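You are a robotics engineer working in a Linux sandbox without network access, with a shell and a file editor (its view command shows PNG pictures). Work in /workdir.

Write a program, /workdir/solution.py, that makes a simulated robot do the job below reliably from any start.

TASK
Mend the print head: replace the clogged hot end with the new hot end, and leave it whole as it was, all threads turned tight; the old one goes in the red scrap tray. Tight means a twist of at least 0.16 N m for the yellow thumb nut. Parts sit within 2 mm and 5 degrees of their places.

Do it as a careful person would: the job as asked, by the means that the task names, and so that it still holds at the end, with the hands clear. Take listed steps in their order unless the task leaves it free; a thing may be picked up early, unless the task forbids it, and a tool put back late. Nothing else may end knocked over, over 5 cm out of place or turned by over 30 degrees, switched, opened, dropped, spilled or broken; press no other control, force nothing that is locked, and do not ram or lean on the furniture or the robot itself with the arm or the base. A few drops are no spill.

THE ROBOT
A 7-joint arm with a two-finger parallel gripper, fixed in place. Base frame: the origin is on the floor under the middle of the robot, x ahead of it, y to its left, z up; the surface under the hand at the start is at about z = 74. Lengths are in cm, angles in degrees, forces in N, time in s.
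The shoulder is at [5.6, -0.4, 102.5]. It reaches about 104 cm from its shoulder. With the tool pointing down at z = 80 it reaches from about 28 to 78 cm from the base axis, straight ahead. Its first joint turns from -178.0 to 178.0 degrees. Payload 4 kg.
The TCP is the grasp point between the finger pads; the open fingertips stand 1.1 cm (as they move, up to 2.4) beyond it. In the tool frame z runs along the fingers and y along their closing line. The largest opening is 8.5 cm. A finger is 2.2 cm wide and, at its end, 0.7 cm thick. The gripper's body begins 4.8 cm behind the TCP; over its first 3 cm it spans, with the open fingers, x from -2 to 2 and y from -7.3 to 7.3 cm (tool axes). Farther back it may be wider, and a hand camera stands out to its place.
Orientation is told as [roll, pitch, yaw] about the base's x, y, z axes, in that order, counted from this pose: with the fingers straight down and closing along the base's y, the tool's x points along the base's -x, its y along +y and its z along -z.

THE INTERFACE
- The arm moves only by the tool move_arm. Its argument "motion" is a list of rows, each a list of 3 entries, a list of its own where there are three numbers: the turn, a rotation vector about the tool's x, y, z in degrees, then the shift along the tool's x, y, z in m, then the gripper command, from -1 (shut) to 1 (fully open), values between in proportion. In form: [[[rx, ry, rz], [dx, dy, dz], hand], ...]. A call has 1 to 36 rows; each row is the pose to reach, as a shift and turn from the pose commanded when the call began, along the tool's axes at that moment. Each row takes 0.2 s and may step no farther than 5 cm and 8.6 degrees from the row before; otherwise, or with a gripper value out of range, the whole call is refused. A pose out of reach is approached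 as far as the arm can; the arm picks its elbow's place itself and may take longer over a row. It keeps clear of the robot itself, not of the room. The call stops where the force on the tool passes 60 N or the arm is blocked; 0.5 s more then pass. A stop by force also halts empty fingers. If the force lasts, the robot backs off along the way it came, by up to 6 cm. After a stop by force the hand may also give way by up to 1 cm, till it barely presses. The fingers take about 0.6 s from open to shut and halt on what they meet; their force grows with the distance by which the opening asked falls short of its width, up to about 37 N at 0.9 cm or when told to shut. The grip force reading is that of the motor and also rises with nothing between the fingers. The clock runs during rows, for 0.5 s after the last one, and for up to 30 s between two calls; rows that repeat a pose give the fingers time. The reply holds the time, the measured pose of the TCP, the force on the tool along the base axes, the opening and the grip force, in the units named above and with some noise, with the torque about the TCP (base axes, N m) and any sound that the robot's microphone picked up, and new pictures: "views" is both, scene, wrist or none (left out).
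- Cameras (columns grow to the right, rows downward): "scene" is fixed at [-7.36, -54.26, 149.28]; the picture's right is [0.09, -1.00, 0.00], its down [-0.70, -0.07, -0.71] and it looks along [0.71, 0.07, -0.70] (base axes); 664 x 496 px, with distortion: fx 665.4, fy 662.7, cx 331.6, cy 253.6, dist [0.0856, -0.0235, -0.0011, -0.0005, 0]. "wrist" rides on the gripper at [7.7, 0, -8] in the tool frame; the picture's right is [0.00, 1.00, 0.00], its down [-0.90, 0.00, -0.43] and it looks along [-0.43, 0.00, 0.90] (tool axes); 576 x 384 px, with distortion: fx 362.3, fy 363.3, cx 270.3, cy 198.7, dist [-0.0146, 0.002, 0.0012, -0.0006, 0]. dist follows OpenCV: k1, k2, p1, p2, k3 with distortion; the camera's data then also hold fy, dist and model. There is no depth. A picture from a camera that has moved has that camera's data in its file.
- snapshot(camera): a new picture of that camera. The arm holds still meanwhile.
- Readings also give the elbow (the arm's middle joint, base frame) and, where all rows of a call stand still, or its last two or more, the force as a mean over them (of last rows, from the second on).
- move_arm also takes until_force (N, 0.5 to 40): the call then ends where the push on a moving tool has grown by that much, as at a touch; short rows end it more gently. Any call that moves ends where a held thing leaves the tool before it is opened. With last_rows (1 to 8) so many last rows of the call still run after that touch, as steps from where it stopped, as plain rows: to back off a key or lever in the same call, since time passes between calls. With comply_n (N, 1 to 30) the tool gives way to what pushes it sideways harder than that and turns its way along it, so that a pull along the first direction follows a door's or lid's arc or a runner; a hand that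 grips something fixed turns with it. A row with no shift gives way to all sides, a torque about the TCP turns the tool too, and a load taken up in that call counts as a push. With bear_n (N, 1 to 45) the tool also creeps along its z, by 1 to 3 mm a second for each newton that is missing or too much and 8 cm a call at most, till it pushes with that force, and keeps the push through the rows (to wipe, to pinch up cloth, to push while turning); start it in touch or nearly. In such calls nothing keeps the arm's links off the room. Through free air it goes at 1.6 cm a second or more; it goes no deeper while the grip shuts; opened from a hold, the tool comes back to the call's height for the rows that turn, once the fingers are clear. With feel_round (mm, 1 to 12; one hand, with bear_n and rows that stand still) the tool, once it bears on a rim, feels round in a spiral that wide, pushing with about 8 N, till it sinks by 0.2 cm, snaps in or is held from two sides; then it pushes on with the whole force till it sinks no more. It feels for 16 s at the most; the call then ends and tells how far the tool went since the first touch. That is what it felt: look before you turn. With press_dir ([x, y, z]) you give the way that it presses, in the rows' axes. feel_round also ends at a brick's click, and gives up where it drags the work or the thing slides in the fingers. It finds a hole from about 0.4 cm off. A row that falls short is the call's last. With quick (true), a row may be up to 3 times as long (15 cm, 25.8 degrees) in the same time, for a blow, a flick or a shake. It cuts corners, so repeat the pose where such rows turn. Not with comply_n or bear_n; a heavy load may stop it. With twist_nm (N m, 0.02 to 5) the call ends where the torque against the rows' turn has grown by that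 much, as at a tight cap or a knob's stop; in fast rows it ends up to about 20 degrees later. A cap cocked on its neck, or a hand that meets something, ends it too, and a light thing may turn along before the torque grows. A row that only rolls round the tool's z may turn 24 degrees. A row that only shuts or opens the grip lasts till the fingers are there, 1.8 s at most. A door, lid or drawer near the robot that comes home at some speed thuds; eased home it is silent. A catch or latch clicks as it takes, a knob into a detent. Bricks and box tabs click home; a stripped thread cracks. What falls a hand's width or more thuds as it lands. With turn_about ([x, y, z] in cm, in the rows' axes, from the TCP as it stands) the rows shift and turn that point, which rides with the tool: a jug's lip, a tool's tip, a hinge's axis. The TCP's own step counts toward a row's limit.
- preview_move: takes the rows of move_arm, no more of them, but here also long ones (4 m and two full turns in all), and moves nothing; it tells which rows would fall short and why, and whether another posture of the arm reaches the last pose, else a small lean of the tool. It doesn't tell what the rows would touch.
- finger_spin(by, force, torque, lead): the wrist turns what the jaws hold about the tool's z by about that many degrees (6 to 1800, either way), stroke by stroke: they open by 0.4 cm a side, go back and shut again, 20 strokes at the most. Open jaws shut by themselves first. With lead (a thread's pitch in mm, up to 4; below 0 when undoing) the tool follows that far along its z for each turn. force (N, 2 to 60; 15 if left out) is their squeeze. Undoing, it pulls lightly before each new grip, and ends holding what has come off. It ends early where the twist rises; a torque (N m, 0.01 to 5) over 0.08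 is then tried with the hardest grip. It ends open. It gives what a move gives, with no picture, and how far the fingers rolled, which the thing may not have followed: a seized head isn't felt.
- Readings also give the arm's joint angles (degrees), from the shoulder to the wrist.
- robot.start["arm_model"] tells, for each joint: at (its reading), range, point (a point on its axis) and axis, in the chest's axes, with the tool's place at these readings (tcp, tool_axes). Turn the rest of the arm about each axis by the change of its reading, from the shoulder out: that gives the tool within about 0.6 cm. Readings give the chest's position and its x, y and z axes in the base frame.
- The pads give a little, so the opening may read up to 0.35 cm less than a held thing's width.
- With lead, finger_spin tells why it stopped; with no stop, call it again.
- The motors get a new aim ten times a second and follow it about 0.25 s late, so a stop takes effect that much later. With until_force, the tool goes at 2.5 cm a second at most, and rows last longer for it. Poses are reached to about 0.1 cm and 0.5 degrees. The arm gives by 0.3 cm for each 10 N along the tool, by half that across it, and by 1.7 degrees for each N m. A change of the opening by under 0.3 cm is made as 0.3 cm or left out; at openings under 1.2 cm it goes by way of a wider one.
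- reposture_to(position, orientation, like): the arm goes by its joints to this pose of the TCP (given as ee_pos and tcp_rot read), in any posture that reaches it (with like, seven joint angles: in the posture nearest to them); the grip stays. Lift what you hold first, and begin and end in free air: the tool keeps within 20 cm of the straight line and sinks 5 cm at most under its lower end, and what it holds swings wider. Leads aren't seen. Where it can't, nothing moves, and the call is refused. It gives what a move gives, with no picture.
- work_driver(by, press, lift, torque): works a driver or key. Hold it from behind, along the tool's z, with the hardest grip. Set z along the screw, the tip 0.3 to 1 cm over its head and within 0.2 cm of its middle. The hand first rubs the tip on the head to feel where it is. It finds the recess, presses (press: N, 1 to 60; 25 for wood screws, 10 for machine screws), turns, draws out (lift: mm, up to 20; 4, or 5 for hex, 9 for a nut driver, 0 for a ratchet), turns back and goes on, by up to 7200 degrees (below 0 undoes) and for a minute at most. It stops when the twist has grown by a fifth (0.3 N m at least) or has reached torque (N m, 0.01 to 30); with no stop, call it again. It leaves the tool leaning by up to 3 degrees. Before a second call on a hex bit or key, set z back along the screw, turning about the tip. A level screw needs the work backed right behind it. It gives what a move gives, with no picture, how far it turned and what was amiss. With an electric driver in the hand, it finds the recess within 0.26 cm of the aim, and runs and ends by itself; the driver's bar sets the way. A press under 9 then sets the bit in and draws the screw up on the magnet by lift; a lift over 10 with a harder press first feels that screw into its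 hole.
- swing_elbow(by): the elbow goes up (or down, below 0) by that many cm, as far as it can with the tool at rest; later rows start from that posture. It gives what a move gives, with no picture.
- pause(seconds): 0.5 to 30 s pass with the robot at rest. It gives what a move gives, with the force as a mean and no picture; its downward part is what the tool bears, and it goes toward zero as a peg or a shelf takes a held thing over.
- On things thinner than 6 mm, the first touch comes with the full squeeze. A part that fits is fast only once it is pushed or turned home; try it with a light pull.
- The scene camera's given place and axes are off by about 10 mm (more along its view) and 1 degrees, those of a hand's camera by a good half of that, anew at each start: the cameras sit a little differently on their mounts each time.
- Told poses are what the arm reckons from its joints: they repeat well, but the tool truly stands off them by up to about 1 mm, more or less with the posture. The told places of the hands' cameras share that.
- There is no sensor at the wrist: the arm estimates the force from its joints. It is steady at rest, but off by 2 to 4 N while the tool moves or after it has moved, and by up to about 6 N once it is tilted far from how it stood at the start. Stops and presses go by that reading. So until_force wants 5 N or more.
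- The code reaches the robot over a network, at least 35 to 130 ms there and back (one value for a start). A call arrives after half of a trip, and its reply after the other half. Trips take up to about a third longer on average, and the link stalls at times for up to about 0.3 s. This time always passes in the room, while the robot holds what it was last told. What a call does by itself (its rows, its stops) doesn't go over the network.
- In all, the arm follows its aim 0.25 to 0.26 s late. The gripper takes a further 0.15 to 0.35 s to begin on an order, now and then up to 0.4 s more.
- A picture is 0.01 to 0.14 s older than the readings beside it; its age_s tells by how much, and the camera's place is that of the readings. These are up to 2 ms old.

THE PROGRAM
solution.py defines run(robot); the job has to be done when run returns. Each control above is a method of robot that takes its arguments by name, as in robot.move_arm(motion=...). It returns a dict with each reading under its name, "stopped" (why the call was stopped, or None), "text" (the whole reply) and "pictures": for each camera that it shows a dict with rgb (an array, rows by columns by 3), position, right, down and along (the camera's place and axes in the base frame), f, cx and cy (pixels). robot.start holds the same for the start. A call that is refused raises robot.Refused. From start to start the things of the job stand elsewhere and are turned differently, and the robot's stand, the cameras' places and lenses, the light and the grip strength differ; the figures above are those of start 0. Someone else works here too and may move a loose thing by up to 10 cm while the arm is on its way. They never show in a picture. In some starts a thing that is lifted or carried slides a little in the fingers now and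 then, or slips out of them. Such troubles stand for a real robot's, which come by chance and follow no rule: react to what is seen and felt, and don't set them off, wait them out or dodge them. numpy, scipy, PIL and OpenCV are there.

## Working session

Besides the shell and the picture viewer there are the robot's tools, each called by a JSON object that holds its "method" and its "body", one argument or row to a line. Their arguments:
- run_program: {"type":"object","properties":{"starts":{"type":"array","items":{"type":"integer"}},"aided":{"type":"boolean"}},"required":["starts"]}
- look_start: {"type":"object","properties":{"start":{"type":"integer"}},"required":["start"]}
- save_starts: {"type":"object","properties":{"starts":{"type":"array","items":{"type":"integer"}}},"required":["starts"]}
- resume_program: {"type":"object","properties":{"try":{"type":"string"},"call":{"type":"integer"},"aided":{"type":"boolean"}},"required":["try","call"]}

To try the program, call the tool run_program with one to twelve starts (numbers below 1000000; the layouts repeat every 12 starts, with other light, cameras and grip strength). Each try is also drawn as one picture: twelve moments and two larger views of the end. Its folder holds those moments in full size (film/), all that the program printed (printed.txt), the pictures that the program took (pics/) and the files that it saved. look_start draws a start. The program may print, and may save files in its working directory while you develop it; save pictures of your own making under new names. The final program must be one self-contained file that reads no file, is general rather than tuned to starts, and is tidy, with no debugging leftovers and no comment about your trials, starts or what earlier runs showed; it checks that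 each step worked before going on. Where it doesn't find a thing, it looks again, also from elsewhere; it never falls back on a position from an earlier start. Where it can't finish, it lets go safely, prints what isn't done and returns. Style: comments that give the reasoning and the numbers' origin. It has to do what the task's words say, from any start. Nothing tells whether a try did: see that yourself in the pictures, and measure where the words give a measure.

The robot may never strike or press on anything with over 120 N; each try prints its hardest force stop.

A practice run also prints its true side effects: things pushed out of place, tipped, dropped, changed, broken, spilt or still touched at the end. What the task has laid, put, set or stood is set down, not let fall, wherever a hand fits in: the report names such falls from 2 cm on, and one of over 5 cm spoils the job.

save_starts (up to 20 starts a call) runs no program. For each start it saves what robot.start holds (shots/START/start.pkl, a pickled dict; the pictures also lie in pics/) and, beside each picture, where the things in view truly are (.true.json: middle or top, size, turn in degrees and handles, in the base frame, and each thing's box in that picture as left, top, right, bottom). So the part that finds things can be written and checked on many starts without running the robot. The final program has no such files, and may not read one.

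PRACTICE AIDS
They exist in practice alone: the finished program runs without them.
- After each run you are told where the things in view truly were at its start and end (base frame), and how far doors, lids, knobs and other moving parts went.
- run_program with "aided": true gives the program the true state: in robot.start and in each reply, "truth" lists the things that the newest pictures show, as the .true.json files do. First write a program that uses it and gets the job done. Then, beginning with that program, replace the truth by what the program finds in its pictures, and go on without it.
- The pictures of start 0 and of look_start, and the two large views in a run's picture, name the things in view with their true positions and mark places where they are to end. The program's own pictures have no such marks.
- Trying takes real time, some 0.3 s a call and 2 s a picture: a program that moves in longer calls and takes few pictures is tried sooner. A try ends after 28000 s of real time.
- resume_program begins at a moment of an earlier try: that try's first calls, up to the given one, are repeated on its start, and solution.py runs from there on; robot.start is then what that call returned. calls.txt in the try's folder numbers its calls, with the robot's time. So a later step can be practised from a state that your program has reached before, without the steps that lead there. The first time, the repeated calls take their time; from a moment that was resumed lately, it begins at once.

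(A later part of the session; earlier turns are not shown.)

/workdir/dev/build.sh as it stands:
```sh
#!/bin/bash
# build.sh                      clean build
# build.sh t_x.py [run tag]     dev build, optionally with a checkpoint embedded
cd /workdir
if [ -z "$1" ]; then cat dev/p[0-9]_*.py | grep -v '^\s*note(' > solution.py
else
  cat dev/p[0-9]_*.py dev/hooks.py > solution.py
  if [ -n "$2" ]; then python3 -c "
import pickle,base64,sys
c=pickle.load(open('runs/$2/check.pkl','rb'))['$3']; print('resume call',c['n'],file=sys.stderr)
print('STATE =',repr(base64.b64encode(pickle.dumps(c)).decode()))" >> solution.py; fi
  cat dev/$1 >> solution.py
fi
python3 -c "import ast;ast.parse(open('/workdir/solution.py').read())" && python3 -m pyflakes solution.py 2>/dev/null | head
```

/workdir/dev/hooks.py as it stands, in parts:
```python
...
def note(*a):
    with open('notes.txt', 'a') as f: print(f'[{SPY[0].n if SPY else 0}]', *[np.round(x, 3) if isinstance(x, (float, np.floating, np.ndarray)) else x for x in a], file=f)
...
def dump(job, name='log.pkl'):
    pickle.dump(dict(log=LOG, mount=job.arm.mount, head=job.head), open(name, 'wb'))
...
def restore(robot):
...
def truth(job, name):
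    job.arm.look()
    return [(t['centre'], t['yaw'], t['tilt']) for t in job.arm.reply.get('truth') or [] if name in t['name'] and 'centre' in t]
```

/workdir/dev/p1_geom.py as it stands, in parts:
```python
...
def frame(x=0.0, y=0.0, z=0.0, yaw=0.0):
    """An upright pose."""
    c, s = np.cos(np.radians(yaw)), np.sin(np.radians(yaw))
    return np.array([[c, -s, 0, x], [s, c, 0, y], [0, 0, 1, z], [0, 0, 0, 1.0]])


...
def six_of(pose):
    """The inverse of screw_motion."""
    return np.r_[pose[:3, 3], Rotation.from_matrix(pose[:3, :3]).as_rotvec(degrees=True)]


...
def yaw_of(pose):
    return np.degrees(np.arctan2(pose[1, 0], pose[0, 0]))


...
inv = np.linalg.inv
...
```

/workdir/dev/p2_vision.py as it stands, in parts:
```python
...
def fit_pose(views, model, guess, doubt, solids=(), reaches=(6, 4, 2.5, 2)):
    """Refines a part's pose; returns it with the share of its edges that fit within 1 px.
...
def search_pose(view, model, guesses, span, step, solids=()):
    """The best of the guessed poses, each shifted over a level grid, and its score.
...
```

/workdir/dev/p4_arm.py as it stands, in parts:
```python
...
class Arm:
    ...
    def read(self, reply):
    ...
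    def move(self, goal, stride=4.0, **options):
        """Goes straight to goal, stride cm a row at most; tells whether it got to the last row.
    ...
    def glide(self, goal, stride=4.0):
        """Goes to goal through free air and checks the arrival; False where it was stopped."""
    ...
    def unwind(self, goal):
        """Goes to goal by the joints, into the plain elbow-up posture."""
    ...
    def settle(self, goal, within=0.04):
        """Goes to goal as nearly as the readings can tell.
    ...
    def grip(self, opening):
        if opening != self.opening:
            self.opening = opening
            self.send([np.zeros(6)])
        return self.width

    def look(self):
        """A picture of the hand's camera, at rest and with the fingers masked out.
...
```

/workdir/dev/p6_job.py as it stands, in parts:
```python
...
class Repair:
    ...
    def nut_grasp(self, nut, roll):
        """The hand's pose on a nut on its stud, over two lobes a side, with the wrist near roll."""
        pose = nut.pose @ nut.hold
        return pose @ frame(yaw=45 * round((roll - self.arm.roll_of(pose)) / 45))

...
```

```bash
cd /workdir && cat dev/p5_find.py
```

```text
# --------------------------------------------------------------------------------------
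# Finding things.
# --------------------------------------------------------------------------------------

USUAL_BENCH = 74.0  # from the robot's data; only the first glance rests on it


def glimpse_heads(view):
    """Where teal, yellow and orange lie close together, the likeliest place first.

    The card's drawings have the same colours, but are smaller or lack the orange.
    """
    level = USUAL_BENCH + GRILLE_TOP
    others = [view.patches(name, level, 0.3) for name in ("yellow", "orange")]
    ranked = []
    for middle, area in view.patches("teal", level, 4.0):
        near = [sum(a for m, a in found if np.linalg.norm(m - middle) < 6.5) for found in others]
        ranked.append((min(area, 20.0) * min(near[0], 12.0) * min(near[1] + 0.5, 12.0), middle))
    return [middle for score, middle in sorted(ranked, key=lambda item: -item[0]) if score > 0]


def spot_head(view, outward):
    """The whole head's pose in a picture from above, with its x nearer to the bearing outward.

    The two nuts give the diagonal, and their known distance gives the depth.
    """
    level = USUAL_BENCH + GRILLE_TOP + 1.0
    eye = view.pose[:3, 3]
    nuts = [m for m, area in view.patches("yellow", level, 2.0) if area < 16]
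    grilles = [m for m, _ in view.patches("teal", level, 5.0)]
    best, best_share = None, 0.6
    for a, b in ((a, b) for i, a in enumerate(nuts) for b in nuts[:i]):
        middle, span = (a + b) / 2, np.linalg.norm(a - b)
        if not 3.5 < span < 9 or not any(np.linalg.norm(m - middle) < span / 3 for m in grilles):
            continue
        yaw = outward + wrap(np.degrees(np.arctan2(a[1] - b[1], a[0] - b[0])) + 45 - outward, 180)
        scale = np.linalg.norm(np.subtract(*STUDS)) / span
        guesses = [frame(*(eye + (middle - eye) * scale * k - [0, 0, GRILLE_TOP + 1.0]), yaw + turn)
                   for k in (0.96, 0.98, 1, 1.02, 1.04) for turn in (-4, -2, 0, 2, 4)]
        guess, _ = search_pose(view, whole_head_edges, guesses, 0.45, 0.09)
        pose, share = fit_pose([view], whole_head_edges, guess, [0.3, 0.3, 0.6, 1.5, 1.5, 2], reaches=(4, 3, 2))
        if share > best_share:
            best, best_share = pose, share
    return best


def solve_mount(sightings, mount, head):
    """The camera's place on the hand and the head's pose that agree with all sightings.

    A sighting is (hand in the base frame, camera in the head's frame). Also returns the
    largest disagreement left, in cm at the grille.
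    """
    top = frame(z=GRILLE_TOP)

    def unpack(x):
        return mount @ screw_motion(x[:6]), head @ frame(*x[6:])

    def gaps(x):
        new_mount, new_head = unpack(x)
        return np.array([six_of(inv(new_head @ top) @ hand @ new_mount @ inv(camera) @ top)
                         for hand, camera in sightings])

    def residuals(x):
        # A sighting is good to 0.02 cm and 0.1 degrees; the told mount to 0.6 cm and 0.7 degrees.
        return np.r_[(gaps(x) / [0.02, 0.02, 0.02, 0.1, 0.1, 0.1]).ravel(), x[:3] / 0.6, x[3:6] / 0.7]

    x = least_squares(residuals, np.zeros(10), method="lm").x
    return *unpack(x), np.linalg.norm(gaps(x)[:, :3], axis=1).max()



def spot_part(view, part, level, near):
    """The pose of a part that lies on a level, as one picture shows it; the one next to near."""
    height = level - part.corners[:, 2].min()
    patches = view.patches(part.colour, height + part.patch[2], part.area[0])
    for middle, area in sorted(patches, key=lambda patch: np.linalg.norm(patch[0] - near[:3, 3]))[:5]:
        if area > part.area[1]:
            continue
        yaws = yaw_of(near) + np.arange(-part.period / 2, part.period / 2, 4)
        guesses = [frame(*middle[:2], height, yaw) @ frame(-part.patch[0]) for yaw in yaws]
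        if part.rolls:  # the sock alone looks the same both ways; the steel body tells which
            steel, axis = np.uint8(view.paint("steel")), np.outer(np.linspace(-1.1, 2.4, 15), [1, 0, 0])
            guesses = [g for g in guesses if view.sample(view.pixels(carry(g, axis)).round(), steel).mean() > 0.6]
            if not guesses:
                continue
        guess, score = search_pose(view, part.model, guesses, 0.6, 0.1)
        pose, share = fit_pose([view], part.model, guess, [0.3, 0.3, 0.03, 0, 0, 4], reaches=(4, 3, 2))
        note('spot', part.name, area, score, share)
        if share > 0.55:
            return pose
    return None


def tilted_pose(views, part, flat):
    """A part's pose from two pictures, where it may lean on something, and the share that fits."""
    roll = 0 if part.rolls else 4
    fits = [fit_pose(views, part.model, flat, [0.3, 0.3, 0.03, 0, 0, 4])]
    for angle in (-24, -12, 12, 24):
        guess = frame(z=1.3 * abs(np.sin(np.radians(angle)))) @ flat @ screw_motion([0, 0, 0, 0, angle, 0])
        pose, share = fit_pose(views, part.model, guess, [0.4, 0.4, 0.4, roll, 8, 6], reaches=(8, 5, 3, 2))
        if abs(pose[2, 0]) > 0.12 or lean_of(pose) > 8 and not part.rolls:
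            fits.append((pose, share - 0.08))  # lying flat is the likelier
    return max(fits, key=lambda fit: fit[1])


def spot_tray(view, bench):
    """The scrap tray's pose, with x across it, from its red outline at the rim's height."""
    mask = cv2.morphologyEx(view.paint("red").astype(np.uint8), cv2.MORPH_CLOSE, np.ones((9, 9)))
    for outline in cv2.findContours(mask, cv2.RETR_EXTERNAL, cv2.CHAIN_APPROX_NONE)[0]:
        if len(outline) > 50:
            middle, (a, b), yaw = cv2.minAreaRect(view.on_level(outline, bench + TRAY_RIM)[:, :2].astype(np.float32))
            note('tray', a, b)
            if abs(min(a, b) - TRAY_SIZE[0]) < 1.3 and abs(max(a, b) - TRAY_SIZE[1]) < 1.3:
                return frame(*middle, bench, yaw if a < b else yaw + 90)
    return None


def spot_card(view, head):
    """The card's foot as a pose (x pointing under the card) and its two ends along y, or None."""
    bench = head[2, 3]
    white = cv2.morphologyEx(view.paint("white").astype(np.uint8), cv2.MORPH_CLOSE, np.ones((5, 5)))
    outlines = [o for o in cv2.findContours(white, cv2.RETR_EXTERNAL, cv2.CHAIN_APPROX_NONE)[0] if len(o) > 60]
    best, longest = None, 8.0  # nothing else that is white has so long a straight edge
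    for outline in outlines:
        points = view.on_level(outline[view.shows(outline[:, 0].astype(float)), 0], bench) if len(outline) else []
        for turn in np.arange(-35, 35.1, 1.0):
            foot = head @ frame(yaw=turn)
            x, y, _ = carry(inv(foot), points).T
            on = y[x < x.min() + 0.35]
            if np.ptp(on) > longest and len(on) > 5 * np.ptp(on):
                best, longest = (foot @ frame(x.min()), y.min(), y.max()), np.ptp(on)
    return best


class Ground:
    """How high things stand on the bench, as far as the given pictures tell."""

    def __init__(self, head, views, cards, spared=()):
        self.head, self.views, self.cards = head, views, cards
        self.bare = [np.uint8(view.paint("bench")) | view.mask_of(spared) for view in views]
        self.tall = [np.uint8(view.paint("red") | view.paint("orange")) for view in views]

    def heights(self, points):
        feet = np.c_[points[:, :2], np.full(len(points), self.head[2, 3])]
        heights = np.full(len(points), 3.3)  # the tray's rim and the shroud; also what wasn't seen
        for view, bare, tall in zip(self.views, self.bare, self.tall):
            uv = view.pixels(feet).round()
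            seen = np.where(view.sample(uv, bare) > 0, 0, np.where(view.sample(uv, tall) > 0, 3.3, 1.4))
            heights = np.where(view.shows(uv), np.minimum(heights, seen), heights)
        x, y, _ = abs(carry(inv(self.head), feet)).T
        for half_x, half_y, top in ((PLATE_HALF, PLATE_HALF, PLATE_TOP), (4.0, 3.6, 2.0), (3.3, 3.3, 8.5)):
            heights[(x < half_x) & (y < half_y)] = top
        for foot, right, left in self.cards:
            x, y, _ = carry(inv(foot), feet).T
            heights = np.maximum(heights, np.minimum(x + 0.5, 14) * CARD_SLOPE * ((y > right - 2) & (y < left + 2)))
        return heights

    def clearance(self, points):
        return (points[:, 2] - self.head[2, 3] - self.heights(points)).min()
```

```bash
cd /workdir && cat dev/p6_job.py
```

```text
# --------------------------------------------------------------------------------------
# The job.
# --------------------------------------------------------------------------------------


TRAVEL = 13.5  # the TCP's height over the bench at which anything held clears the nuts by 1 cm
NUDGES = ((0, 0), (0, 0), (0.07, 0), (-0.07, 0), (0, 0.07), (0, -0.07), (0.13, 0), (-0.13, 0), (0, 0.13), (0, -0.13))
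STROKE = 270.0  # a turn of the wrist that keeps its joint 40 degrees off both limits


class Repair:
    def __init__(self, robot):
        self.robot = robot
        self.arm = Arm(robot)
        self.head = None
        self.cards = []
        self.held = None  # the pose of the part in the fingers, in the hand's frame
        self.nuts = [thumb_nut(x, y) for x, y in STUDS]
        self.layers = [flat_part("fan grille", grille_edges, "teal", 6.1, 0.8, 0.17),
                       flat_part("cooling fan", fan_edges, "black", 5.1, 1.0, 0.2),
                       flat_part("fan shroud", shroud_edges, "orange", 2.0, 3.1, 1.5)]
        self.old = hot_end("clogged hot end", old_hot_end_edges, "steel", (0.6, 0, 0), (1.5, 12))
        self.new = hot_end("new hot end", hot_end_edges, "blue", (-2.4, 0, 0), (0.8, 4))

    @property
    def bench(self):
        return self.head[2, 3]

    # ---- getting one's bearings ----

    def lookout(self, point, height=27.0):
        """A hand pose from which the camera looks nearly straight down on a point of the bench.

        The 20 degree lean undoes most of the camera's slant and keeps the hand back from the card.
        """
        pose = frame(*point[:2], point[2] + height, self.arm.bearing(point) + 180) @ frame(x=5)
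        return self.arm.within_reach(self.arm.leaned(pose, 20))

    def find_head(self):
        """Takes a hint from the scene camera and makes sure of it from above."""
        arm = self.arm
        arm.grip(FULL_OPENING)
        high = max(arm.pose[2, 3], USUAL_BENCH + 32)  # the card's top is 27 cm over the bench
        hints = glimpse_heads(View(self.robot.start["pictures"]["scene"]))[:1]
        sweep = [carry(frame(*arm.shoulder, turn), [58, 0, 0]) for turn in (0, -35, -70, 35)]
        for attempt in range(8):
            if not hints:
                if not sweep:
                    break
                hints = [sweep.pop(0)]
            point = np.r_[hints.pop(0)[:2], USUAL_BENCH]
            arm.unwind(self.lookout(point, high - USUAL_BENCH))
            view = arm.look()
            head = spot_head(view, arm.bearing(point))
            if head is not None:
                self.head = upright(head)
                return
            if attempt % 2 == 0:  # the arm has moved, so the scene camera may now see more
                hints = (glimpse_heads(arm.look_from_afar()) + glimpse_heads(view))[:1]
        raise Trouble("the print head wasn't found")

    def calibrate(self):
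        """Finds the camera's true place on the hand, and with it the head's, to about 0.02 cm.

        Turns about the head fix the camera's offset from the tool's axis; shifts fix its twist.
        """
        arm = self.arm
        stations = [(-7, 0, 22, 180), (-1, 5, 16, 180), (-1, -5, 16, 180), (0, 0, 12.5, 180),
                    (0, 0, 12.5, 80), (0, 0, 12.5, 280)]
        told_mount, sightings = arm.mount, []
        for x, y, z, yaw in stations:
            arm.glide(arm.within_reach(self.head @ frame(x, y, z, yaw)))
            view = arm.look()
            seen = spot_head(view, yaw_of(self.head))
            if seen is None:
                continue
            seen, _ = fit_pose([view], whole_head_edges, seen, [1, 1, 1, 5, 5, 5], reaches=(2, 2))
            sightings.append((view.hand, inv(seen) @ view.pose))
            arm.mount, self.head, gap = solve_mount(sightings, told_mount, self.head)
        if len(sightings) < 5 or gap > 0.12:
            raise Trouble("the hand's camera couldn't be calibrated on the head")

    def feel_height(self):
        """Touches a nut's top with shut fingers: pictures can't tell the camera's height on the hand."""
        arm = self.arm
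        top = self.head @ frame(*STUDS[0], GRILLE_TOP + NUT_HEIGHT + tip_drop(0), 180)
        arm.glide(frame(z=2.5) @ top)
        arm.grip(0)
        level = self.lower_until_touch(frame(z=-2.5) @ top)
        if level is None:
            raise Trouble("the head isn't at the height at which it was seen")
        error = frame(z=level - top[2, 3])
        self.head = error @ self.head
        arm.mount = error @ arm.mount
        arm.rise(level + 2)

    def lower_until_touch(self, limit, stride=0.2):
        """Lowers the hand until something bears it; returns the TCP's height there, or None.

        The force reading can trip on the arm's own friction, so a touch only counts where
        the hand then fails to follow another 0.25 cm (about 5 N).
        """
        arm = self.arm
        for _ in range(8):
            arrived = arm.move(limit, stride, until_force=8)
            before = arm.pose[2, 3]
            if arrived and before - limit[2, 3] < 0.15:
                return None
            arm.move(frame(z=before - 0.25 - arm.aim[2, 3]) @ arm.aim, 0.13)
            if arm.pose[2, 3] - arm.aim[2, 3] > 0.13:
                level = arm.pose[2, 3]
                arm.move(frame(z=level - arm.aim[2, 3]) @ arm.aim)
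                return level
        return None


    # ---- moving and handling ----

    def check_grip(self):
        if self.held is not None and not self.arm.holds():
            self.held = None
            raise Slipped

    def go(self, goal):
        """Travels to goal over the top of everything but the card."""
        for _ in range(3):
            arrived = self.arm.travel(goal, self.bench + TRAVEL, 4.0 if self.held is None else 2.5)
            self.check_grip()
            if arrived:
                return
        raise Trouble("the arm is stopped on its way")

    def survey(self, point, height=27.0):
        self.go(self.lookout(np.r_[point[:2], self.bench], height))
        if self.held is None:
            self.arm.grip(FULL_OPENING)  # out of the picture
        view = self.arm.look()
        card = spot_card(view, self.head)
        if card is not None:
            self.cards = self.cards[-5:] + [card]
        return view

    def free_spot(self, part):
        """A pose for the part on bare bench in front of the head, with room for the fingers."""
        half = abs(part.corners).max(0) + [2.5, 3.3, 0]
        room = np.array([(x, y, 0) for x in np.linspace(-1, 1, 25) for y in np.linspace(-1, 1, 25)]) * half
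        places = sorted(((x, y) for x in range(-12, -30, -1) for y in range(-24, 25, 2)),
                        key=lambda place: np.hypot(place[0] + 10, place[1]))
        views = []
        for side in (0, 14, -14):
            views.append(self.survey(carry(self.head, [-20, side, 0])))
            ground = Ground(self.head, views, self.cards)
            for x, y in places:
                spot = self.head @ frame(x, y, -part.corners[:, 2].min())
                if np.count_nonzero(ground.heights(carry(spot, room))) < 3:  # a scratch may darken a sample
                    return spot
        raise Trouble(f"there is no room to lay the {part.name} down")

    def close_on(self, part, pose, hard=False):
        """Squeezes with about 22 N (0.45 cm under the width), or as hard as the fingers can."""
        self.arm.grip(0 if hard else part.width - 0.45)
        self.held = inv(self.arm.pose) @ pose
        self.check_grip()

    def let_go(self, part):
        self.arm.grip(part.width + 1.3)
        self.held = None

    def measure_hold(self, part):
        """Sees how the part sits in the fingers. The pads fix its y, roll and yaw; the rest can slide."""
        view = self.arm.look()
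        self.check_grip()
        pose, share = fit_pose([view], part.model, view.hand @ self.held, [0.2, 0.1, 0.1, 1, 3, 1.5])
        note('hold', part.name, share, six_of(inv(view.hand @ self.held) @ pose), six_of(part.hold @ inv(view.hand) @ pose))
        self.held = inv(view.hand) @ pose
        if part.rolls:  # its roll means nothing, so it is counted from the fingers
            roll = np.degrees(np.arctan2(self.held[2, 1], self.held[2, 2]))
            self.held = self.held @ screw_motion([0, 0, 0, -roll, 0, 0])
        if part in self.nuts:  # and any lobe is as good as another
            self.held = self.held @ frame(yaw=-45 * round(yaw_of(part.hold @ self.held) / 45))

    def set_down(self, part, spot):
        """Lowers the part until the bench (or the tray) bears it, and lets go."""
        arm = self.arm
        hand = arm.within_reach(spot @ inv(self.held), self.held[:3, 3])
        self.go(frame(z=2.0) @ hand)
        level = self.lower_until_touch(frame(z=-1.0) @ hand)
        self.check_grip()
        note('set down', part.name, None if level is None else level - hand[2, 3])
        self.let_go(part)
        part.pose = spot
        arm.move(arm.aim @ frame(z=4), 2.0)

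    # ---- taking the head apart ----

    def nut_grasp(self, nut, roll):
        """The hand's pose on a nut on its stud, over two lobes a side, with the wrist near roll."""
        pose = nut.pose @ nut.hold
        return pose @ frame(yaw=45 * round((roll - self.arm.roll_of(pose)) / 45))

    def comes_along(self):
        """Pulls with about 6 N and tells whether the held part follows."""
        arm = self.arm
        start, before = arm.aim.copy(), arm.pose[2, 3]
        arm.move(frame(z=0.28) @ start)
        note('pull', arm.pose[2, 3] - before, arm.force)
        if arm.pose[2, 3] - before > 0.17:
            return True
        arm.move(start)
        return False

    def unscrew(self, nut):
        arm = self.arm
        spot = self.free_spot(nut)
        seat = self.head @ nut.seat
        self.go(frame(z=4) @ seat @ nut.hold)
        view = arm.look()
        guess, score = search_pose(view, nut_edges, [seat @ frame(yaw=yaw) for yaw in range(0, 45, 3)], 0.1, 0.05)
        seen, share = fit_pose([view], nut_edges, guess, [0.1, 0.1, 0.1, 0, 0, 5], reaches=(3, 2))
        note('nut', score, share, six_of(inv(seat) @ seen))
        nut.pose = seat @ frame(yaw=yaw_of(inv(seat) @ seen))
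        self.let_go(nut)
        grasp = self.nut_grasp(nut, -STROKE / 2)
        arm.glide(frame(z=3) @ grasp)
        arm.settle(grasp)
        for stroke in range(14):
            self.close_on(nut, arm.pose @ inv(nut.hold))
            arm.roll(STROKE, PITCH * STROKE / 360)
            note('stroke', stroke, arm.width, six_of(inv(grasp @ frame(yaw=STROKE)) @ arm.pose), arm.reply['joint angles'], arm.reply['stopped'])
            if stroke >= 4 and self.comes_along():
                break
            self.let_go(nut)
            arm.roll(-STROKE)
            grasp = frame(z=PITCH * STROKE / 360) @ grasp
            arm.glide(grasp)
        else:
            raise Trouble("a thumb nut doesn't come off")
        self.held = inv(nut.hold)
        arm.rise(self.bench + TRAVEL, 1.5)
        arm.unwind(frame(z=self.bench + TRAVEL - grasp[2, 3]) @ grasp @ frame(yaw=STROKE / 2))
        self.measure_hold(nut)
        self.set_down(nut, spot)

    def lift_off(self, part):
        arm = self.arm
        spot = self.free_spot(part)
        seat = self.head @ part.seat
        self.let_go(part)
        self.go(frame(z=3.5) @ seat @ part.hold)
        view = arm.look()
        part.pose, share = fit_pose([view], part.model, seat, [0.1, 0.1, 0.1, 0, 0, 1])
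        note('on head', part.name, share, six_of(inv(seat) @ part.pose))
        arm.settle(seat @ part.hold)
        self.close_on(part, seat)
        arm.move(frame(z=self.bench + STUD_TOP + 1 - seat[2, 3]) @ arm.aim, 0.8)
        self.measure_hold(part)
        self.set_down(part, spot)

    def scrap_old(self):
        arm, part = self.arm, self.old
        tray = spot_tray(self.survey(carry(self.head, [2, 24, 0])), self.bench)
        tray = tray @ frame(yaw=180 * round(yaw_of(inv(tray) @ self.head) / 180))
        seat = self.head @ part.seat
        arm.grip(3.3)
        self.go(frame(z=5) @ seat @ part.hold)
        view = arm.look()
        seen, share = fit_pose([view], part.model, seat, [0.1, 0.1, 0.1, 0, 1, 1])
        note('on head', part.name, share, six_of(inv(seat) @ seen))
        arm.settle(seat @ part.hold)
        self.close_on(part, seat, hard=True)
        for _ in range(6):
            arm.move(frame(z=0.3) @ arm.aim)
            note('pull', arm.pose[2, 3] - arm.aim[2, 3], arm.force, arm.reply['stopped'])
        arm.rise(self.bench + TRAVEL, 1.5)
        self.measure_hold(part)
        self.set_down(part, tray @ frame(-0.5, 0, TRAY_FLOOR + FIN_RADIUS))

    # ---- picking parts up from the bench ----

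    def locate(self, part):
        """Finds a loose part anew and returns the pictures that show it."""
        near = self.head @ frame(0, -16) if part.pose is None else part.pose
        ring = [(0, -16), (0, 14), (-20, 0), (-18, -26), (-18, 26), (0, -38)]
        for place in [near[:3, 3]] + [carry(self.head, [x, y, 0]) for x, y in ring]:
            wide = self.survey(place)
            pose = spot_part(wide, part, self.bench, near)
            if pose is None:
                continue
            aside = frame(*pose[:3, 3], self.arm.bearing(pose[:3, 3]))
            views = [self.survey(carry(aside, [0, y, 0]), 14.0) for y in (-4, 4)]
            pose = spot_part(views[-1], part, self.bench, pose)
            if pose is not None:
                part.pose, share = tilted_pose(views, part, pose)
                note('located', part.name, share, six_of(inv(self.head) @ part.pose))
                if share > 0.55:
                    return [wide] + views
        raise Trouble(f"the {part.name} wasn't found")

    def grasps(self, part):
        """Hand poses on the part as it lies, the most wanted first, with the opening for each."""
        arm = self.arm
        shifts = (0, -0.6, 0.6, -1.2, 1.2) if part.rolls else (0,)
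        turns = sorted(range(-180, 180, 180 if part.rolls else min(part.period, 90)), key=abs)
        for room, higher, shift in itertools.product((1.2, 0.7), (0, 0.3), shifts):
            for turn in turns:
                middle = part.pose @ frame(shift, yaw=turn)
                plumb = frame(*middle[:3, 3], yaw_of(middle)) @ frame(z=higher) @ part.hold
                hand = arm.within_reach(plumb, inv(part.hold)[:3, 3])
                across = np.cross(middle[:3, 0], hand[:3, 2])
                hand[:3, 1] = across / np.linalg.norm(across)
                hand[:3, 0] = np.cross(hand[:3, 1], hand[:3, 2])
                if abs(arm.roll_of(hand)) < 150:
                    yield hand, part.width + room

    def pick(self, part):
        """Takes the part from where it lies; False where the fingers didn't get round it."""
        arm = self.arm
        views = self.locate(part)
        ground = Ground(self.head, views, self.cards, [carry(part.pose, part.corners)])
        ranked = [(min(ground.clearance(carry(hand, hand_points(opening))), 0.1), -n, hand, opening)
                  for n, (hand, opening) in enumerate(self.grasps(part))]
        clearance, n, hand, opening = max(ranked, key=lambda grasp: grasp[:2])
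        note('grasp', part.name, clearance, n, opening, six_of(part.hold @ inv(hand) @ part.pose), arm.roll_of(hand))
        if clearance < -1.5:
            raise Trouble(f"the hand has no room to take the {part.name}")
        self.go(frame(z=self.bench + TRAVEL - hand[2, 3]) @ hand @ frame(z=1))
        arm.grip(opening)
        self.go(hand @ frame(z=4.5))
        seen, share = fit_pose([arm.look()], part.model, part.pose, [0.2, 0.2, 0, 0, 0, 2])
        note('last look', share, six_of(inv(part.pose) @ seen))
        if share < 0.5:  # it has been moved meanwhile
            return False
        hand, part.pose = seen @ inv(part.pose) @ hand, seen
        arm.settle(hand @ frame(z=2.3))
        level = self.lower_until_touch(hand, 0.4)
        note('down', level, six_of(inv(hand) @ arm.pose))
        if level is not None and level - hand[2, 3] > 0.5:
            arm.move(arm.aim @ frame(z=4), 2.0)
            return False
        self.close_on(part, part.pose, hard=part.rolls)
        arm.move(arm.aim @ frame(z=3), 1.0)
        self.measure_hold(part)
        return True

    def sits_well(self, part):
        """Whether the part sits in the fingers so that it can be put in."""
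        error = abs(six_of(part.hold @ self.held))
        return (error < [0.25, 0.2, 0.25, 3, 4, 5]).all()

    def fetch(self, part):
        """Gets the part into the fingers as it has to sit; if need be by way of a free spot."""
        for _ in range(6):
            part.spot = self.free_spot(part)
            if self.pick(part):
                if self.sits_well(part):
                    return
                self.set_down(part, part.spot)
        raise Trouble(f"the {part.name} can't be taken up properly")

    # ---- putting the head together ----

    def lower_in(self, part, mouth):
        """Lowers the held part to its seat, which it enters mouth cm higher up; False if it won't go.

        Groove and holes leave 0.06 cm of play, so after a miss it tries that far to each side.
        """
        arm = self.arm
        seat = self.head @ part.seat
        self.go(frame(z=mouth + 0.9) @ seat @ inv(self.held))
        for x, y in NUDGES:
            self.measure_hold(part)
            if not self.sits_well(part):
                return False
            hand = seat @ frame(x, y) @ inv(self.held)
            arm.settle(frame(z=mouth + 0.35) @ hand, 0.03)
            note('over', six_of(inv(frame(z=mouth + 0.35) @ hand) @ arm.pose), arm.force)
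            level = self.lower_until_touch(frame(z=-0.6) @ hand)
            self.check_grip()
            note('in', part.name, None if level is None else level - hand[2, 3], six_of(inv(hand) @ arm.pose), arm.force)
            if level is not None and abs(level - hand[2, 3]) < 0.13:
                return True
            arm.move(frame(z=mouth + 0.9) @ hand, 1.0)
        return False
```

```bash
cd /workdir && cat dev/hooks.py dev/t_dis.py dev/t_asm.py dev/t_nut.py dev/t_nut2.py dev/show.py dev/calls.py dev/sub.py dev/off.py
```

```text
# ---- dev hooks ----
import pickle, time, base64, copy, sys, traceback
LOG = []; CHECK = {}; SPY = []
np.set_printoptions(suppress=True, linewidth=250, precision=3)
def note(*a):
    with open('notes.txt', 'a') as f: print(f'[{SPY[0].n if SPY else 0}]', *[np.round(x, 3) if isinstance(x, (float, np.floating, np.ndarray)) else x for x in a], file=f)
class Spy:
    def __init__(s, robot, n=0): s._r = robot; s.start = robot.start; s.Refused = robot.Refused; s.n = n; LOG.append(('start', {}, robot.start)); SPY.append(s)
    def __getattr__(s, name):
        f = getattr(s._r, name)
        def call(**kw):
            r = f(**kw); s.n += 1
            fr = sys._getframe(1); st = []
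            while fr and fr.f_code.co_name != 'run': st.append(fr.f_code.co_name); fr = fr.f_back
            LOG.append((f'{s.n} ' + '/'.join(st[::-1]) + ':' + name, kw, r))
            t = r.get('text') or ''
            if r.get('stopped') and 'until_force' not in kw: note('STOP', st[::-1][-3:], r['stopped'][:150])
            for l in t.split('\n'):
                if l.startswith(('sound', 'heard')): note('SOUND', l)
            return r
        return call
def dump(job, name='log.pkl'):
    pickle.dump(dict(log=LOG, mount=job.arm.mount, head=job.head), open(name, 'wb'))
def parts_of(job): return job.nuts + job.layers + [job.old, job.new]
def checkpoint(job, tag):
    a = job.arm
    CHECK[tag] = dict(n=SPY[0].n, head=job.head, cards=job.cards, held=job.held, poses=[p.pose for p in parts_of(job)],
                      arm={k: v for k, v in a.__dict__.items() if k not in ('robot', 'reply')})
    CHECK[tag] = copy.deepcopy(CHECK[tag])
    pickle.dump(CHECK, open('check.pkl', 'wb')); note('CHECKPOINT', tag, 't', a.reply['t'])
def restore(robot):
    c = pickle.loads(base64.b64decode(STATE))
    robot = Spy(robot, c['n'])
    init = Arm.__init__; Arm.__init__ = lambda s, r: None
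    job = Repair(robot); Arm.__init__ = init
    job.arm.__dict__.update(c['arm']); job.arm.robot = robot; job.arm.read(robot.start)
    job.head, job.cards, job.held = c['head'], c['cards'], c['held']
    for p, q in zip(parts_of(job), c['poses']): p.pose = q
    return job
def truth(job, name):
    job.arm.look()
    return [(t['centre'], t['yaw'], t['tilt']) for t in job.arm.reply.get('truth') or [] if name in t['name'] and 'centre' in t]
def run(robot):
    robot = Spy(robot); job = Repair(robot); arm = job.arm
    try:
        job.find_head(); job.calibrate(); job.feel_height(); arm.grip(8.5); checkpoint(job, 'cal')
        for k, nut in enumerate(job.nuts): job.unscrew(nut); checkpoint(job, f'nut{k}')
        for k, part in enumerate(job.layers): job.lift_off(part); checkpoint(job, f'layer{k}')
        job.scrap_old(); checkpoint(job, 'old')
        arm.rise(job.bench + 20)
    except Exception as e: traceback.print_exc(file=sys.stdout)
    finally: dump(job)
def run(robot):
    job = restore(robot); arm = job.arm
    try:
        job.new.spot = job.new.pose
        job.lower_in(job.new, 1.2); arm.look(); note(truth(job, 'new'))
        job.let_go(job.new); arm.move(arm.aim @ frame(z=5), 2.0); note(truth(job, 'new')); checkpoint(job, 'new')
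        for k, part in reversed(list(enumerate(job.layers))):
            job.fetch(part)
            assert job.lower_in(part, STUD_TOP - part.seat[2, 3]); arm.look()
            job.let_go(part); arm.move(arm.aim @ frame(z=4), 2.0); note(truth(job, part.name.split()[-1])); checkpoint(job, f'back{k}')
        job.fetch(job.nuts[0]); checkpoint(job, 'nut_held')
    except Exception as e: traceback.print_exc(file=sys.stdout)
    finally: dump(job)
def run(robot):
    job = restore(robot); arm = job.arm; robot = job.robot
    nut = job.nuts[0]; seat = job.head @ nut.seat
    def st(tag): note(tag, 'z', (arm.pose @ job.held)[2, 3] - seat[2, 3], 'roll', arm.roll_of(arm.pose), 'F', arm.force, 'T', arm.reply['torque'], 'w', arm.width, arm.reply['finger_force'], arm.reply['stopped'])
    try:
        yaw = STROKE / 2 - arm.roll_of(seat @ nut.hold)
        top = seat @ frame(yaw=yaw)
        job.go(frame(z=1.6) @ top @ inv(job.held)); job.measure_hold(nut)
        hand = top @ inv(job.held)
        arm.settle(frame(z=1.1) @ hand, 0.03); st('over')
        level = job.lower_until_touch(frame(z=0.0) @ hand, 0.1); st('touch'); arm.look()
        arm.move(frame(z=-0.12) @ arm.aim); st('push')
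        for k in range(3):
            arm.roll(-90, -PITCH / 4, 15); st('turn')
        note(truth(job, 'nut'))
        arm.move(frame(z=0.12) @ arm.aim); st('ease')
        if job.comes_along(): raise Trouble('not caught')
        checkpoint(job, 'caught')
        grasp = frame(*seat[:2, 3], arm.pose[2, 3], yaw_of(hand))
        for k in range(7):
            arm.grip(3.6); arm.roll(STROKE); arm.glide(grasp); arm.grip(1.84); st('grip')
            arm.roll(-STROKE, -PITCH * .75, twist_nm=0.15); st('turn')
            if arm.reply['stopped']: break
            grasp = frame(z=-PITCH * .75) @ grasp
        note(truth(job, 'nut'))
        arm.grip(3.6); arm.roll(STROKE); arm.glide(grasp); checkpoint(job, 'nearly')
    except Exception as e: traceback.print_exc(file=sys.stdout)
    finally: dump(job)
def run(robot):
    job = restore(robot); arm = job.arm; robot = job.robot
    nut = job.nuts[0]; seat = job.head @ nut.seat
    def st(tag): note(tag, 'z', round((arm.pose @ job.held)[2, 3] - seat[2, 3], 2), 'roll', round(arm.roll_of(arm.pose), 1), 'lag', round(six_of(inv(arm.aim) @ arm.pose)[5], 2), 'F', arm.force, 'T', arm.reply['torque'][2], 'w', arm.width, arm.reply['finger_force'], arm.reply['stopped'])
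    try:
        grasp = arm.aim @ frame(z=0)
        grasp = frame(z=seat[2, 3] + 0.38 - (grasp @ job.held)[2, 3]) @ grasp @ frame(yaw=-7.5)
        for k in range(6):
            arm.glide(grasp); arm.grip(1.84)
            arm.roll(-STROKE, -PITCH * .75); st('turn')
            grasp = frame(z=-PITCH * .75) @ grasp
            arm.grip(3.6); arm.roll(STROKE)
        arm.glide(grasp); checkpoint(job, 'down')
        for s in range(3):
            arm.grip(1.84 if s < 2 else 0); st('grip')
            for k in range(22):
                arm.roll(-12); st(f'step {s} {k}')
                if k % 4 == 3: note([t[1] for t in truth(job, 'nut')])
            arm.grip(3.6); arm.glide(grasp @ frame(yaw=-200)); arm.glide(grasp)
    except Exception as e: traceback.print_exc(file=sys.stdout)
    finally: dump(job)
# show.py RUN [filter] [last n] [cols] [scale]: contact sheet of wrist pictures
exec(open('/workdir/dev/off.py').read())
a=sys.argv[1:]+[None]*5
V,d=views_of(a[0]); V=[v for v in V if (a[1] or '') in v.tag]
if a[2]: V=eval('V['+a[2]+']')
sheet([u8(v) for v in V],'/tmp/a.png',int(a[3] or 3),float(a[4] or 1),[v.tag.replace('/look/send:move_arm','')[:50] for v in V])
exec(open('/workdir/dev/off.py').read())
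d=pickle.load(open(f'/workdir/runs/{sys.argv[1]}/log.pkl','rb')); a,b=int(sys.argv[2]),int(sys.argv[3])
for tag,kw,r in d['log'][1:]:
    if a<=int(tag.split()[0])<=b and 'ee_pos' in r:
        s=six_of(inv(d['head'])@hand_of(r)@frame(yaw=180))
        print(tag.replace('/send:move_arm','')[:48].ljust(48),r['t'],np.round(s[:3],2),np.round(s[3:],1),'F',r['wrist_force'],'Tz',r['torque'][2],'w',r['gripper_width'],r['finger_force'],(r['stopped'] or '')[:70])
def sub(f,a,b):
    s=open('/workdir/dev/'+f).read(); assert s.count(a)==1,(f,a,s.count(a)); open('/workdir/dev/'+f,'w').write(s.replace(a,b))
import sys; sys.path.insert(0,'/workdir/dev')
from sheet import *
import os
np.set_printoptions(suppress=True,linewidth=200,precision=3)
exec(''.join(open('/workdir/dev/'+f).read() for f in sorted(os.listdir('/workdir/dev')) if f[0]=='p' and f[1].isdigit()))
def draw(v,model,pose,s=2,im=None,col=(255,0,255)):
    if im is None: im=cv2.resize((np.clip(v.rgb,0,1)*255).astype(np.uint8),None,fx=s,fy=s,interpolation=cv2.INTER_CUBIC)
    rim=model(carry(inv(pose),v.pose[:3,3]))
    for u in v.pixels(carry(pose,rim[:,:3])): cv2.circle(im,tuple(((u+0.5)*s-0.5).round().astype(int).tolist()),1,col,-1)
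    return im
def around(im,v,pose,s,half=300,p=(0,0,0)):
    u=v.pixels(carry(pose,np.array([p],float)))[0]*s
    return cv2.getRectSubPix(im,(2*half,2*half),(float(round(u[0]))+.5,float(round(u[1]))+.5))
def sfm(views,poses,mk,g,doubt,solids=lambda p:(),reaches=(6,4,2,2),gp=3.0):
    """fit geometry g and per-view poses"""
    g=np.array(g,float); n=len(g); poses=list(poses); doubt=np.array(doubt,float)
    for reach in reaches:
        M=[]
        for v,p in zip(views,poses):
            eye=carry(inv(p),v.pose[:3,3]); rim=mk(g)(eye)
            tagged=lambda e,rim=rim: np.c_[rim,np.arange(len(rim))]
            m=match_edges(v,tagged,p,reach,v.hidden|v.mask_of(solids(p)))
            J=[]
            for k in range(n):
                g2=g.copy(); g2[k]+=1e-5; r2=mk(g2)(eye)
                d=(r2[:,:3]-rim[:,:3])/1e-5 if len(r2)==len(rim) else 0*rim[:,:3]; d[abs(d)>50]=0
                J.append(d[m[0][:,13].astype(int)])
            M.append((m,np.array(J)))
        def f(x):
            out=[]
            for i,(v,p,(m,J)) in enumerate(zip(views,poses,M)):
                rim=m[0].copy(); rim[:,:3]+=np.tensordot(x[:n],J,1)
                out.append(softened(misses(v,(rim,)+m[1:],p@screw_motion(x[n+6*i:n+6*i+6]*doubt)),reach/4))
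            return np.concatenate(out+[x[:n]*gp,x[n:]*0.3])
        r=least_squares(f,np.zeros(n+6*len(views)),method='lm',max_nfev=3000); x=r.x
        g=g+x[:n]; poses=[p@screw_motion(x[n+6*i:n+6*i+6]*doubt) for i,p in enumerate(poses)]
    print('g',g,'med',np.median(abs(r.fun)),'n',len(r.fun))
    return g,poses
def hand_of(r):
    T=np.eye(4); T[:3,:3]=Rotation.from_euler('xyz',r['tcp_rot'],degrees=True).as_matrix(); T[:3,3]=r['ee_pos']; return T
def views_of(run,cam='wrist',name='log.pkl'):
    d=pickle.load(open(f'/workdir/runs/{run}/{name}','rb')); out=[]
    for n,(tag,kw,r) in enumerate(d['log']):
        p=(r.get('pictures') or {}).get(cam)
        if p is None: continue
        if cam=='wrist':
            h=hand_of(r); v=View(p,h@d['mount']); v.hand=h; v.hidden=v.mask_of([carry(h,b) for b in finger_boxes(r['gripper_width'])])
        else: v=View(p)
        v.tag=tag; v.n=n; v.r=r; out.append(v)
    return out,d
def u8(v): return (np.clip(v.rgb,0,1)*255).astype(np.uint8)
def note(*a): print('   ',*[np.round(x,2) if isinstance(x,(float,np.floating,np.ndarray)) else x for x in a])
```

View /workdir/start0/pics/000_scene.png

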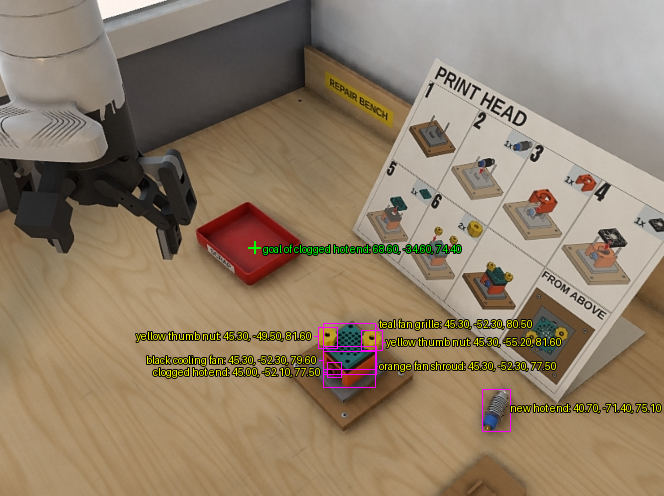

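```bash
cd /workdir && cat > dev/t_nut3.py <<'EOF'
def run(robot):
    job = restore(robot); arm = job.arm; robot = job.robot
    nut = job.nuts[0]; seat = job.head @ nut.seat
    try:
        job.held = None
        arm.move(frame(z=4) @ arm.aim)
        arm.unwind(frame(z=4) @ seat @ nut.hold)
        def lobes():
            arm.glide(frame(z=4) @ seat @ nut.hold)
            view = arm.look()
            guess, score = search_pose(view, nut_edges, [seat @ frame(yaw=yaw) for yaw in range(0, 45, 3)], 0.1, 0.05)
            seen, share = fit_pose([view], nut_edges, guess, [0.1, 0.1, 0.1, 0, 0, 5], reaches=(3, 2))
            note('nut', score, share, six_of(inv(seat) @ seen), truth(job, 'nut'))
            nut.pose = seat @ frame(yaw=yaw_of(inv(seat) @ seen))
        for torque in (0.1, 0.16, 0.24, 0.3, 0.3, 0.4, 0.55, 0.8, 1.2):
            lobes()
            arm.grip(3.6)
            arm.settle(job.nut_grasp(nut, 0))
            t0 = arm.reply['t']
            r = arm.read(robot.finger_spin(by=360, force=15, torque=torque, lead=0.7))
            note('SPIN', torque, r['t'] - t0, r['stopped'], {k: v for k, v in r.items() if k not in ('text', 'pictures', 'truth')}.keys() if torque == 0.1 else '')
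            note(r['text'] if torque == 0.1 else [l for l in r['text'].split('\n') if not l.startswith(('t:', 'ee_pos', 'tcp_rot', 'wrist_f', 'joint', 'elbow', 'chest', 'finger_force'))])
            arm.aim = arm.pose.copy(); arm.opening = arm.width
            arm.move(frame(z=4) @ arm.aim)
        lobes()
    except Exception as e: traceback.print_exc(file=sys.stdout)
    finally: dump(job)
EOF
dev/build.sh t_nut3.py 016_start14 down
```

```text
resume call 589
```

{"method": "resume_program", "body": {
  "try": "016_start14",
  "call": 589,
  "aided": true
}}

```text
start 14: the program ran to its end; ended at 1209 s after 84 calls; force stops 0; side effects: none; picture: runs/017_start14/film.png
truly, at the start (base frame, cm): new hot end middle [47.0, -65.6, 75.1], turned -61.0 degrees; orange fan shroud middle [38.2, -59.4, 77.5], turned -135.0 degrees; black cooling fan middle [38.2, -59.4, 79.6], turned -135.0 degrees; teal fan grille middle [38.2, -59.4, 80.5], turned -135.0 degrees; yellow thumb nut middle [38.2, -56.6, 81.6], turned -135.0 degrees; yellow thumb nut middle [38.2, -62.2, 81.6], turned -135.0 degrees; clogged hot end middle [38.0, -59.2, 77.5], turned -135.0 degrees; red scrap tray top [61.5, -41.7, 74.4], turned -132.0 degrees
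truly, at the end (base frame, cm): new hot end middle [38.0, -59.2, 77.5], turned -135.0 degrees; orange fan shroud middle [38.2, -59.4, 77.5], turned -135.0 degrees; black cooling fan middle [38.2, -59.5, 79.6], turned -135.0 degrees; teal fan grille middle [38.2, -59.4, 80.5], turned -135.0 degrees; yellow thumb nut middle [38.2, -56.6, 81.6], turned -152.0 degrees; yellow thumb nut middle [25.5, -46.8, 74.7], turned 22.0 degrees; clogged hot end middle [61.7, -40.4, 75.5], turned -132.0 degrees; red scrap tray top [61.5, -41.7, 74.4], turned -132.0 degrees; spare part rest middle [21.9, -75.7, 75.0], turned -135.0 degrees; leaflet middle [63.8, -69.3, 87.3], turned -138.0 degrees; red scrap tray middle [61.5, -41.7, 75.4], turned -132.0 degrees
```

```bash
cd /workdir && cat runs/017_start14/notes.txt; cat runs/017_start14/printed.txt; ls runs/017_start14
```

```text
[594] nut 1.0 0.943 [-0.032  0.006 -0.04   0.     0.    -0.38 ] [([38.2, -56.6, 81.6], -113.0, 0), ([25.5, -46.8, 74.7], 22.0, 0)]
[596] STOP [] the twist at the wrist rose to the torque asked for
[596] SPIN 0.1 11.0 the twist at the wrist rose to the torque asked for dict_keys(['stopped', 't', 'ee_pos', 'tcp_rot', 'wrist_force', 'mean force', 'torque', 'gripper_width', 'finger_force', 'joint angles', 'elbow', 'chest position', 'chest axes', 'fingers rolled', 'strokes'])
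[596] t: 956.2
ee_pos: [38.17, -56.58, 83.5]
tcp_rot: [0.0, -0.1, 134.9]
wrist_force: [0.2, -0.3, -0.2]
mean force: [0.24, -0.26, -0.16]
torque: [-0.04, -0.09, 0.07]
gripper_width: 3.48
finger_force: 0.1
joint angles: [-57.5, 57.5, 7.9, 52.3, -7.1, 70.6, 19.0]
elbow: [24.7, -30.29, 125.01]
chest position: [-0.0, 0.0, 102.47]
chest axes: [[1.0, 0.0, 0.0], [0.0, 1.0, 0.0], [0.0, 0.0, 1.0]]
fingers rolled: 0.0
strokes: 2
stopped: the twist at the wrist rose to the torque asked for
[600] nut 1.0 0.986 [-0.04  -0.008 -0.033  0.     0.    -0.674] [([38.2, -56.6, 81.6], -113.0, 0), ([25.5, -46.8, 74.7], 22.0, 0)]
[603] STOP [] the twist at the wrist rose to the torque asked for
[603] SPIN 0.16 11.2 the twist at the wrist rose to the torque asked for 
[603] ['mean force: [-0.4, 0.56, 2.32]', 'torque: [-0.12, -0.23, -0.04]', 'gripper_width: 3.48', 'fingers rolled: 2.0', 'strokes: 2', 'stopped: the twist at the wrist rose to the torque asked for']
[607] nut 1.0 0.929 [-0.016  0.013 -0.023  0.     0.    -2.943] [([38.2, -56.6, 81.6], -116.0, 0), ([25.5, -46.8, 74.7], 22.0, 0)]
[612] STOP [] the twist at the wrist rose to the torque asked for
[612] SPIN 0.24 11.5 the twist at the wrist rose to the torque asked for 
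[612] ['mean force: [1.98, 0.4, 0.74]', 'torque: [-0.14, 0.18, 0.02]', 'gripper_width: 3.48', 'fingers rolled: 1.0', 'strokes: 2', 'stopped: the twist at the wrist rose to the torque asked for']
[616] nut 1.0 0.931 [-0.004  0.008 -0.021  0.     0.    -5.746] [([38.2, -56.6, 81.6], -119.0, 0), ([25.5, -46.8, 74.7], 22.0, 0)]
[619] STOP [] the twist at the wrist rose to the torque asked for
[619] SPIN 0.3 11.7 the twist at the wrist rose to the torque asked for 
[619] ['mean force: [0.4, -0.34, -0.04]', 'torque: [0.07, 0.04, 0.03]', 'gripper_width: 3.48', 'fingers rolled: 1.0', 'strokes: 2', 'stopped: the twist at the wrist rose to the torque asked for']
[623] nut 1.0 0.944 [-0.02   0.013 -0.021  0.     0.    29.256] [([38.2, -56.6, 81.6], -128.0, 0), ([25.5, -46.8, 74.7], 22.0, 0)]
[628] STOP [] the twist at the wrist rose to the torque asked for
[628] SPIN 0.3 11.3 the twist at the wrist rose to the torque asked for 
[628] ['mean force: [0.64, -0.01, 0.69]', 'torque: [0.02, -0.04, -0.06]', 'gripper_width: 3.48', 'fingers rolled: 1.0', 'strokes: 2', 'stopped: the twist at the wrist rose to the torque asked for']
[632] nut 1.0 0.944 [-0.023  0.012 -0.026  0.     0.    18.755] [([38.2, -56.6, 81.6], -138.0, 0), ([25.5, -46.8, 74.7], 22.0, 0)]
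[637] STOP [] the twist at the wrist rose to the torque asked for
[637] SPIN 0.4 11.3 the twist at the wrist rose to the torque asked for 
[637] ['mean force: [-0.75, -0.46, 0.85]', 'torque: [0.2, -0.12, 0.15]', 'gripper_width: 3.48', 'fingers rolled: 1.0', 'strokes: 2', 'stopped: the twist at the wrist rose to the torque asked for']
[641] nut 1.0 0.944 [-0.015  0.014 -0.031  0.     0.    12.197] [([38.2, -56.6, 81.6], -145.0, 0), ([25.5, -46.8, 74.7], 22.0, 0)]
[650] SPIN 0.55 58.7 None 
[650] ['mean force: [-0.33, -0.5, 1.47]', 'torque: [0.2, -0.01, -0.06]', 'gripper_width: 3.41', 'fingers rolled: 360.0', 'strokes: 7']
[654] nut 1.0 0.943 [-0.034  0.031 -0.025  0.     0.     8.124] [([38.2, -56.6, 81.6], -149.0, 0), ([25.5, -46.8, 74.7], 22.0, 0)]
[659] SPIN 0.8 42.5 None 
[659] ['mean force: [0.6, 0.49, 0.07]', 'torque: [-0.28, 0.05, -0.02]', 'gripper_width: 3.48', 'fingers rolled: 360.0', 'strokes: 5']
[663] nut 1.0 0.971 [-0.012  0.013 -0.025  0.     0.     6.648] [([38.2, -56.6, 81.6], -150.0, 0), ([25.5, -46.8, 74.7], 22.0, 0)]
[668] SPIN 1.2 26.3 None 
[668] ['mean force: [-0.1, 0.21, 1.38]', 'torque: [-0.05, 0.03, -0.04]', 'gripper_width: 3.48', 'fingers rolled: 360.0', 'strokes: 3']
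[673] nut 1.0 0.986 [-0.028  0.003 -0.03   0.     0.     5.542] [([38.2, -56.6, 81.6], -152.0, 0), ([25.5, -46.8, 74.7], 22.0, 0)]
calls.txt
film
film.png
log.pkl
notes.txt
pics
printed.txt
solution.py
```

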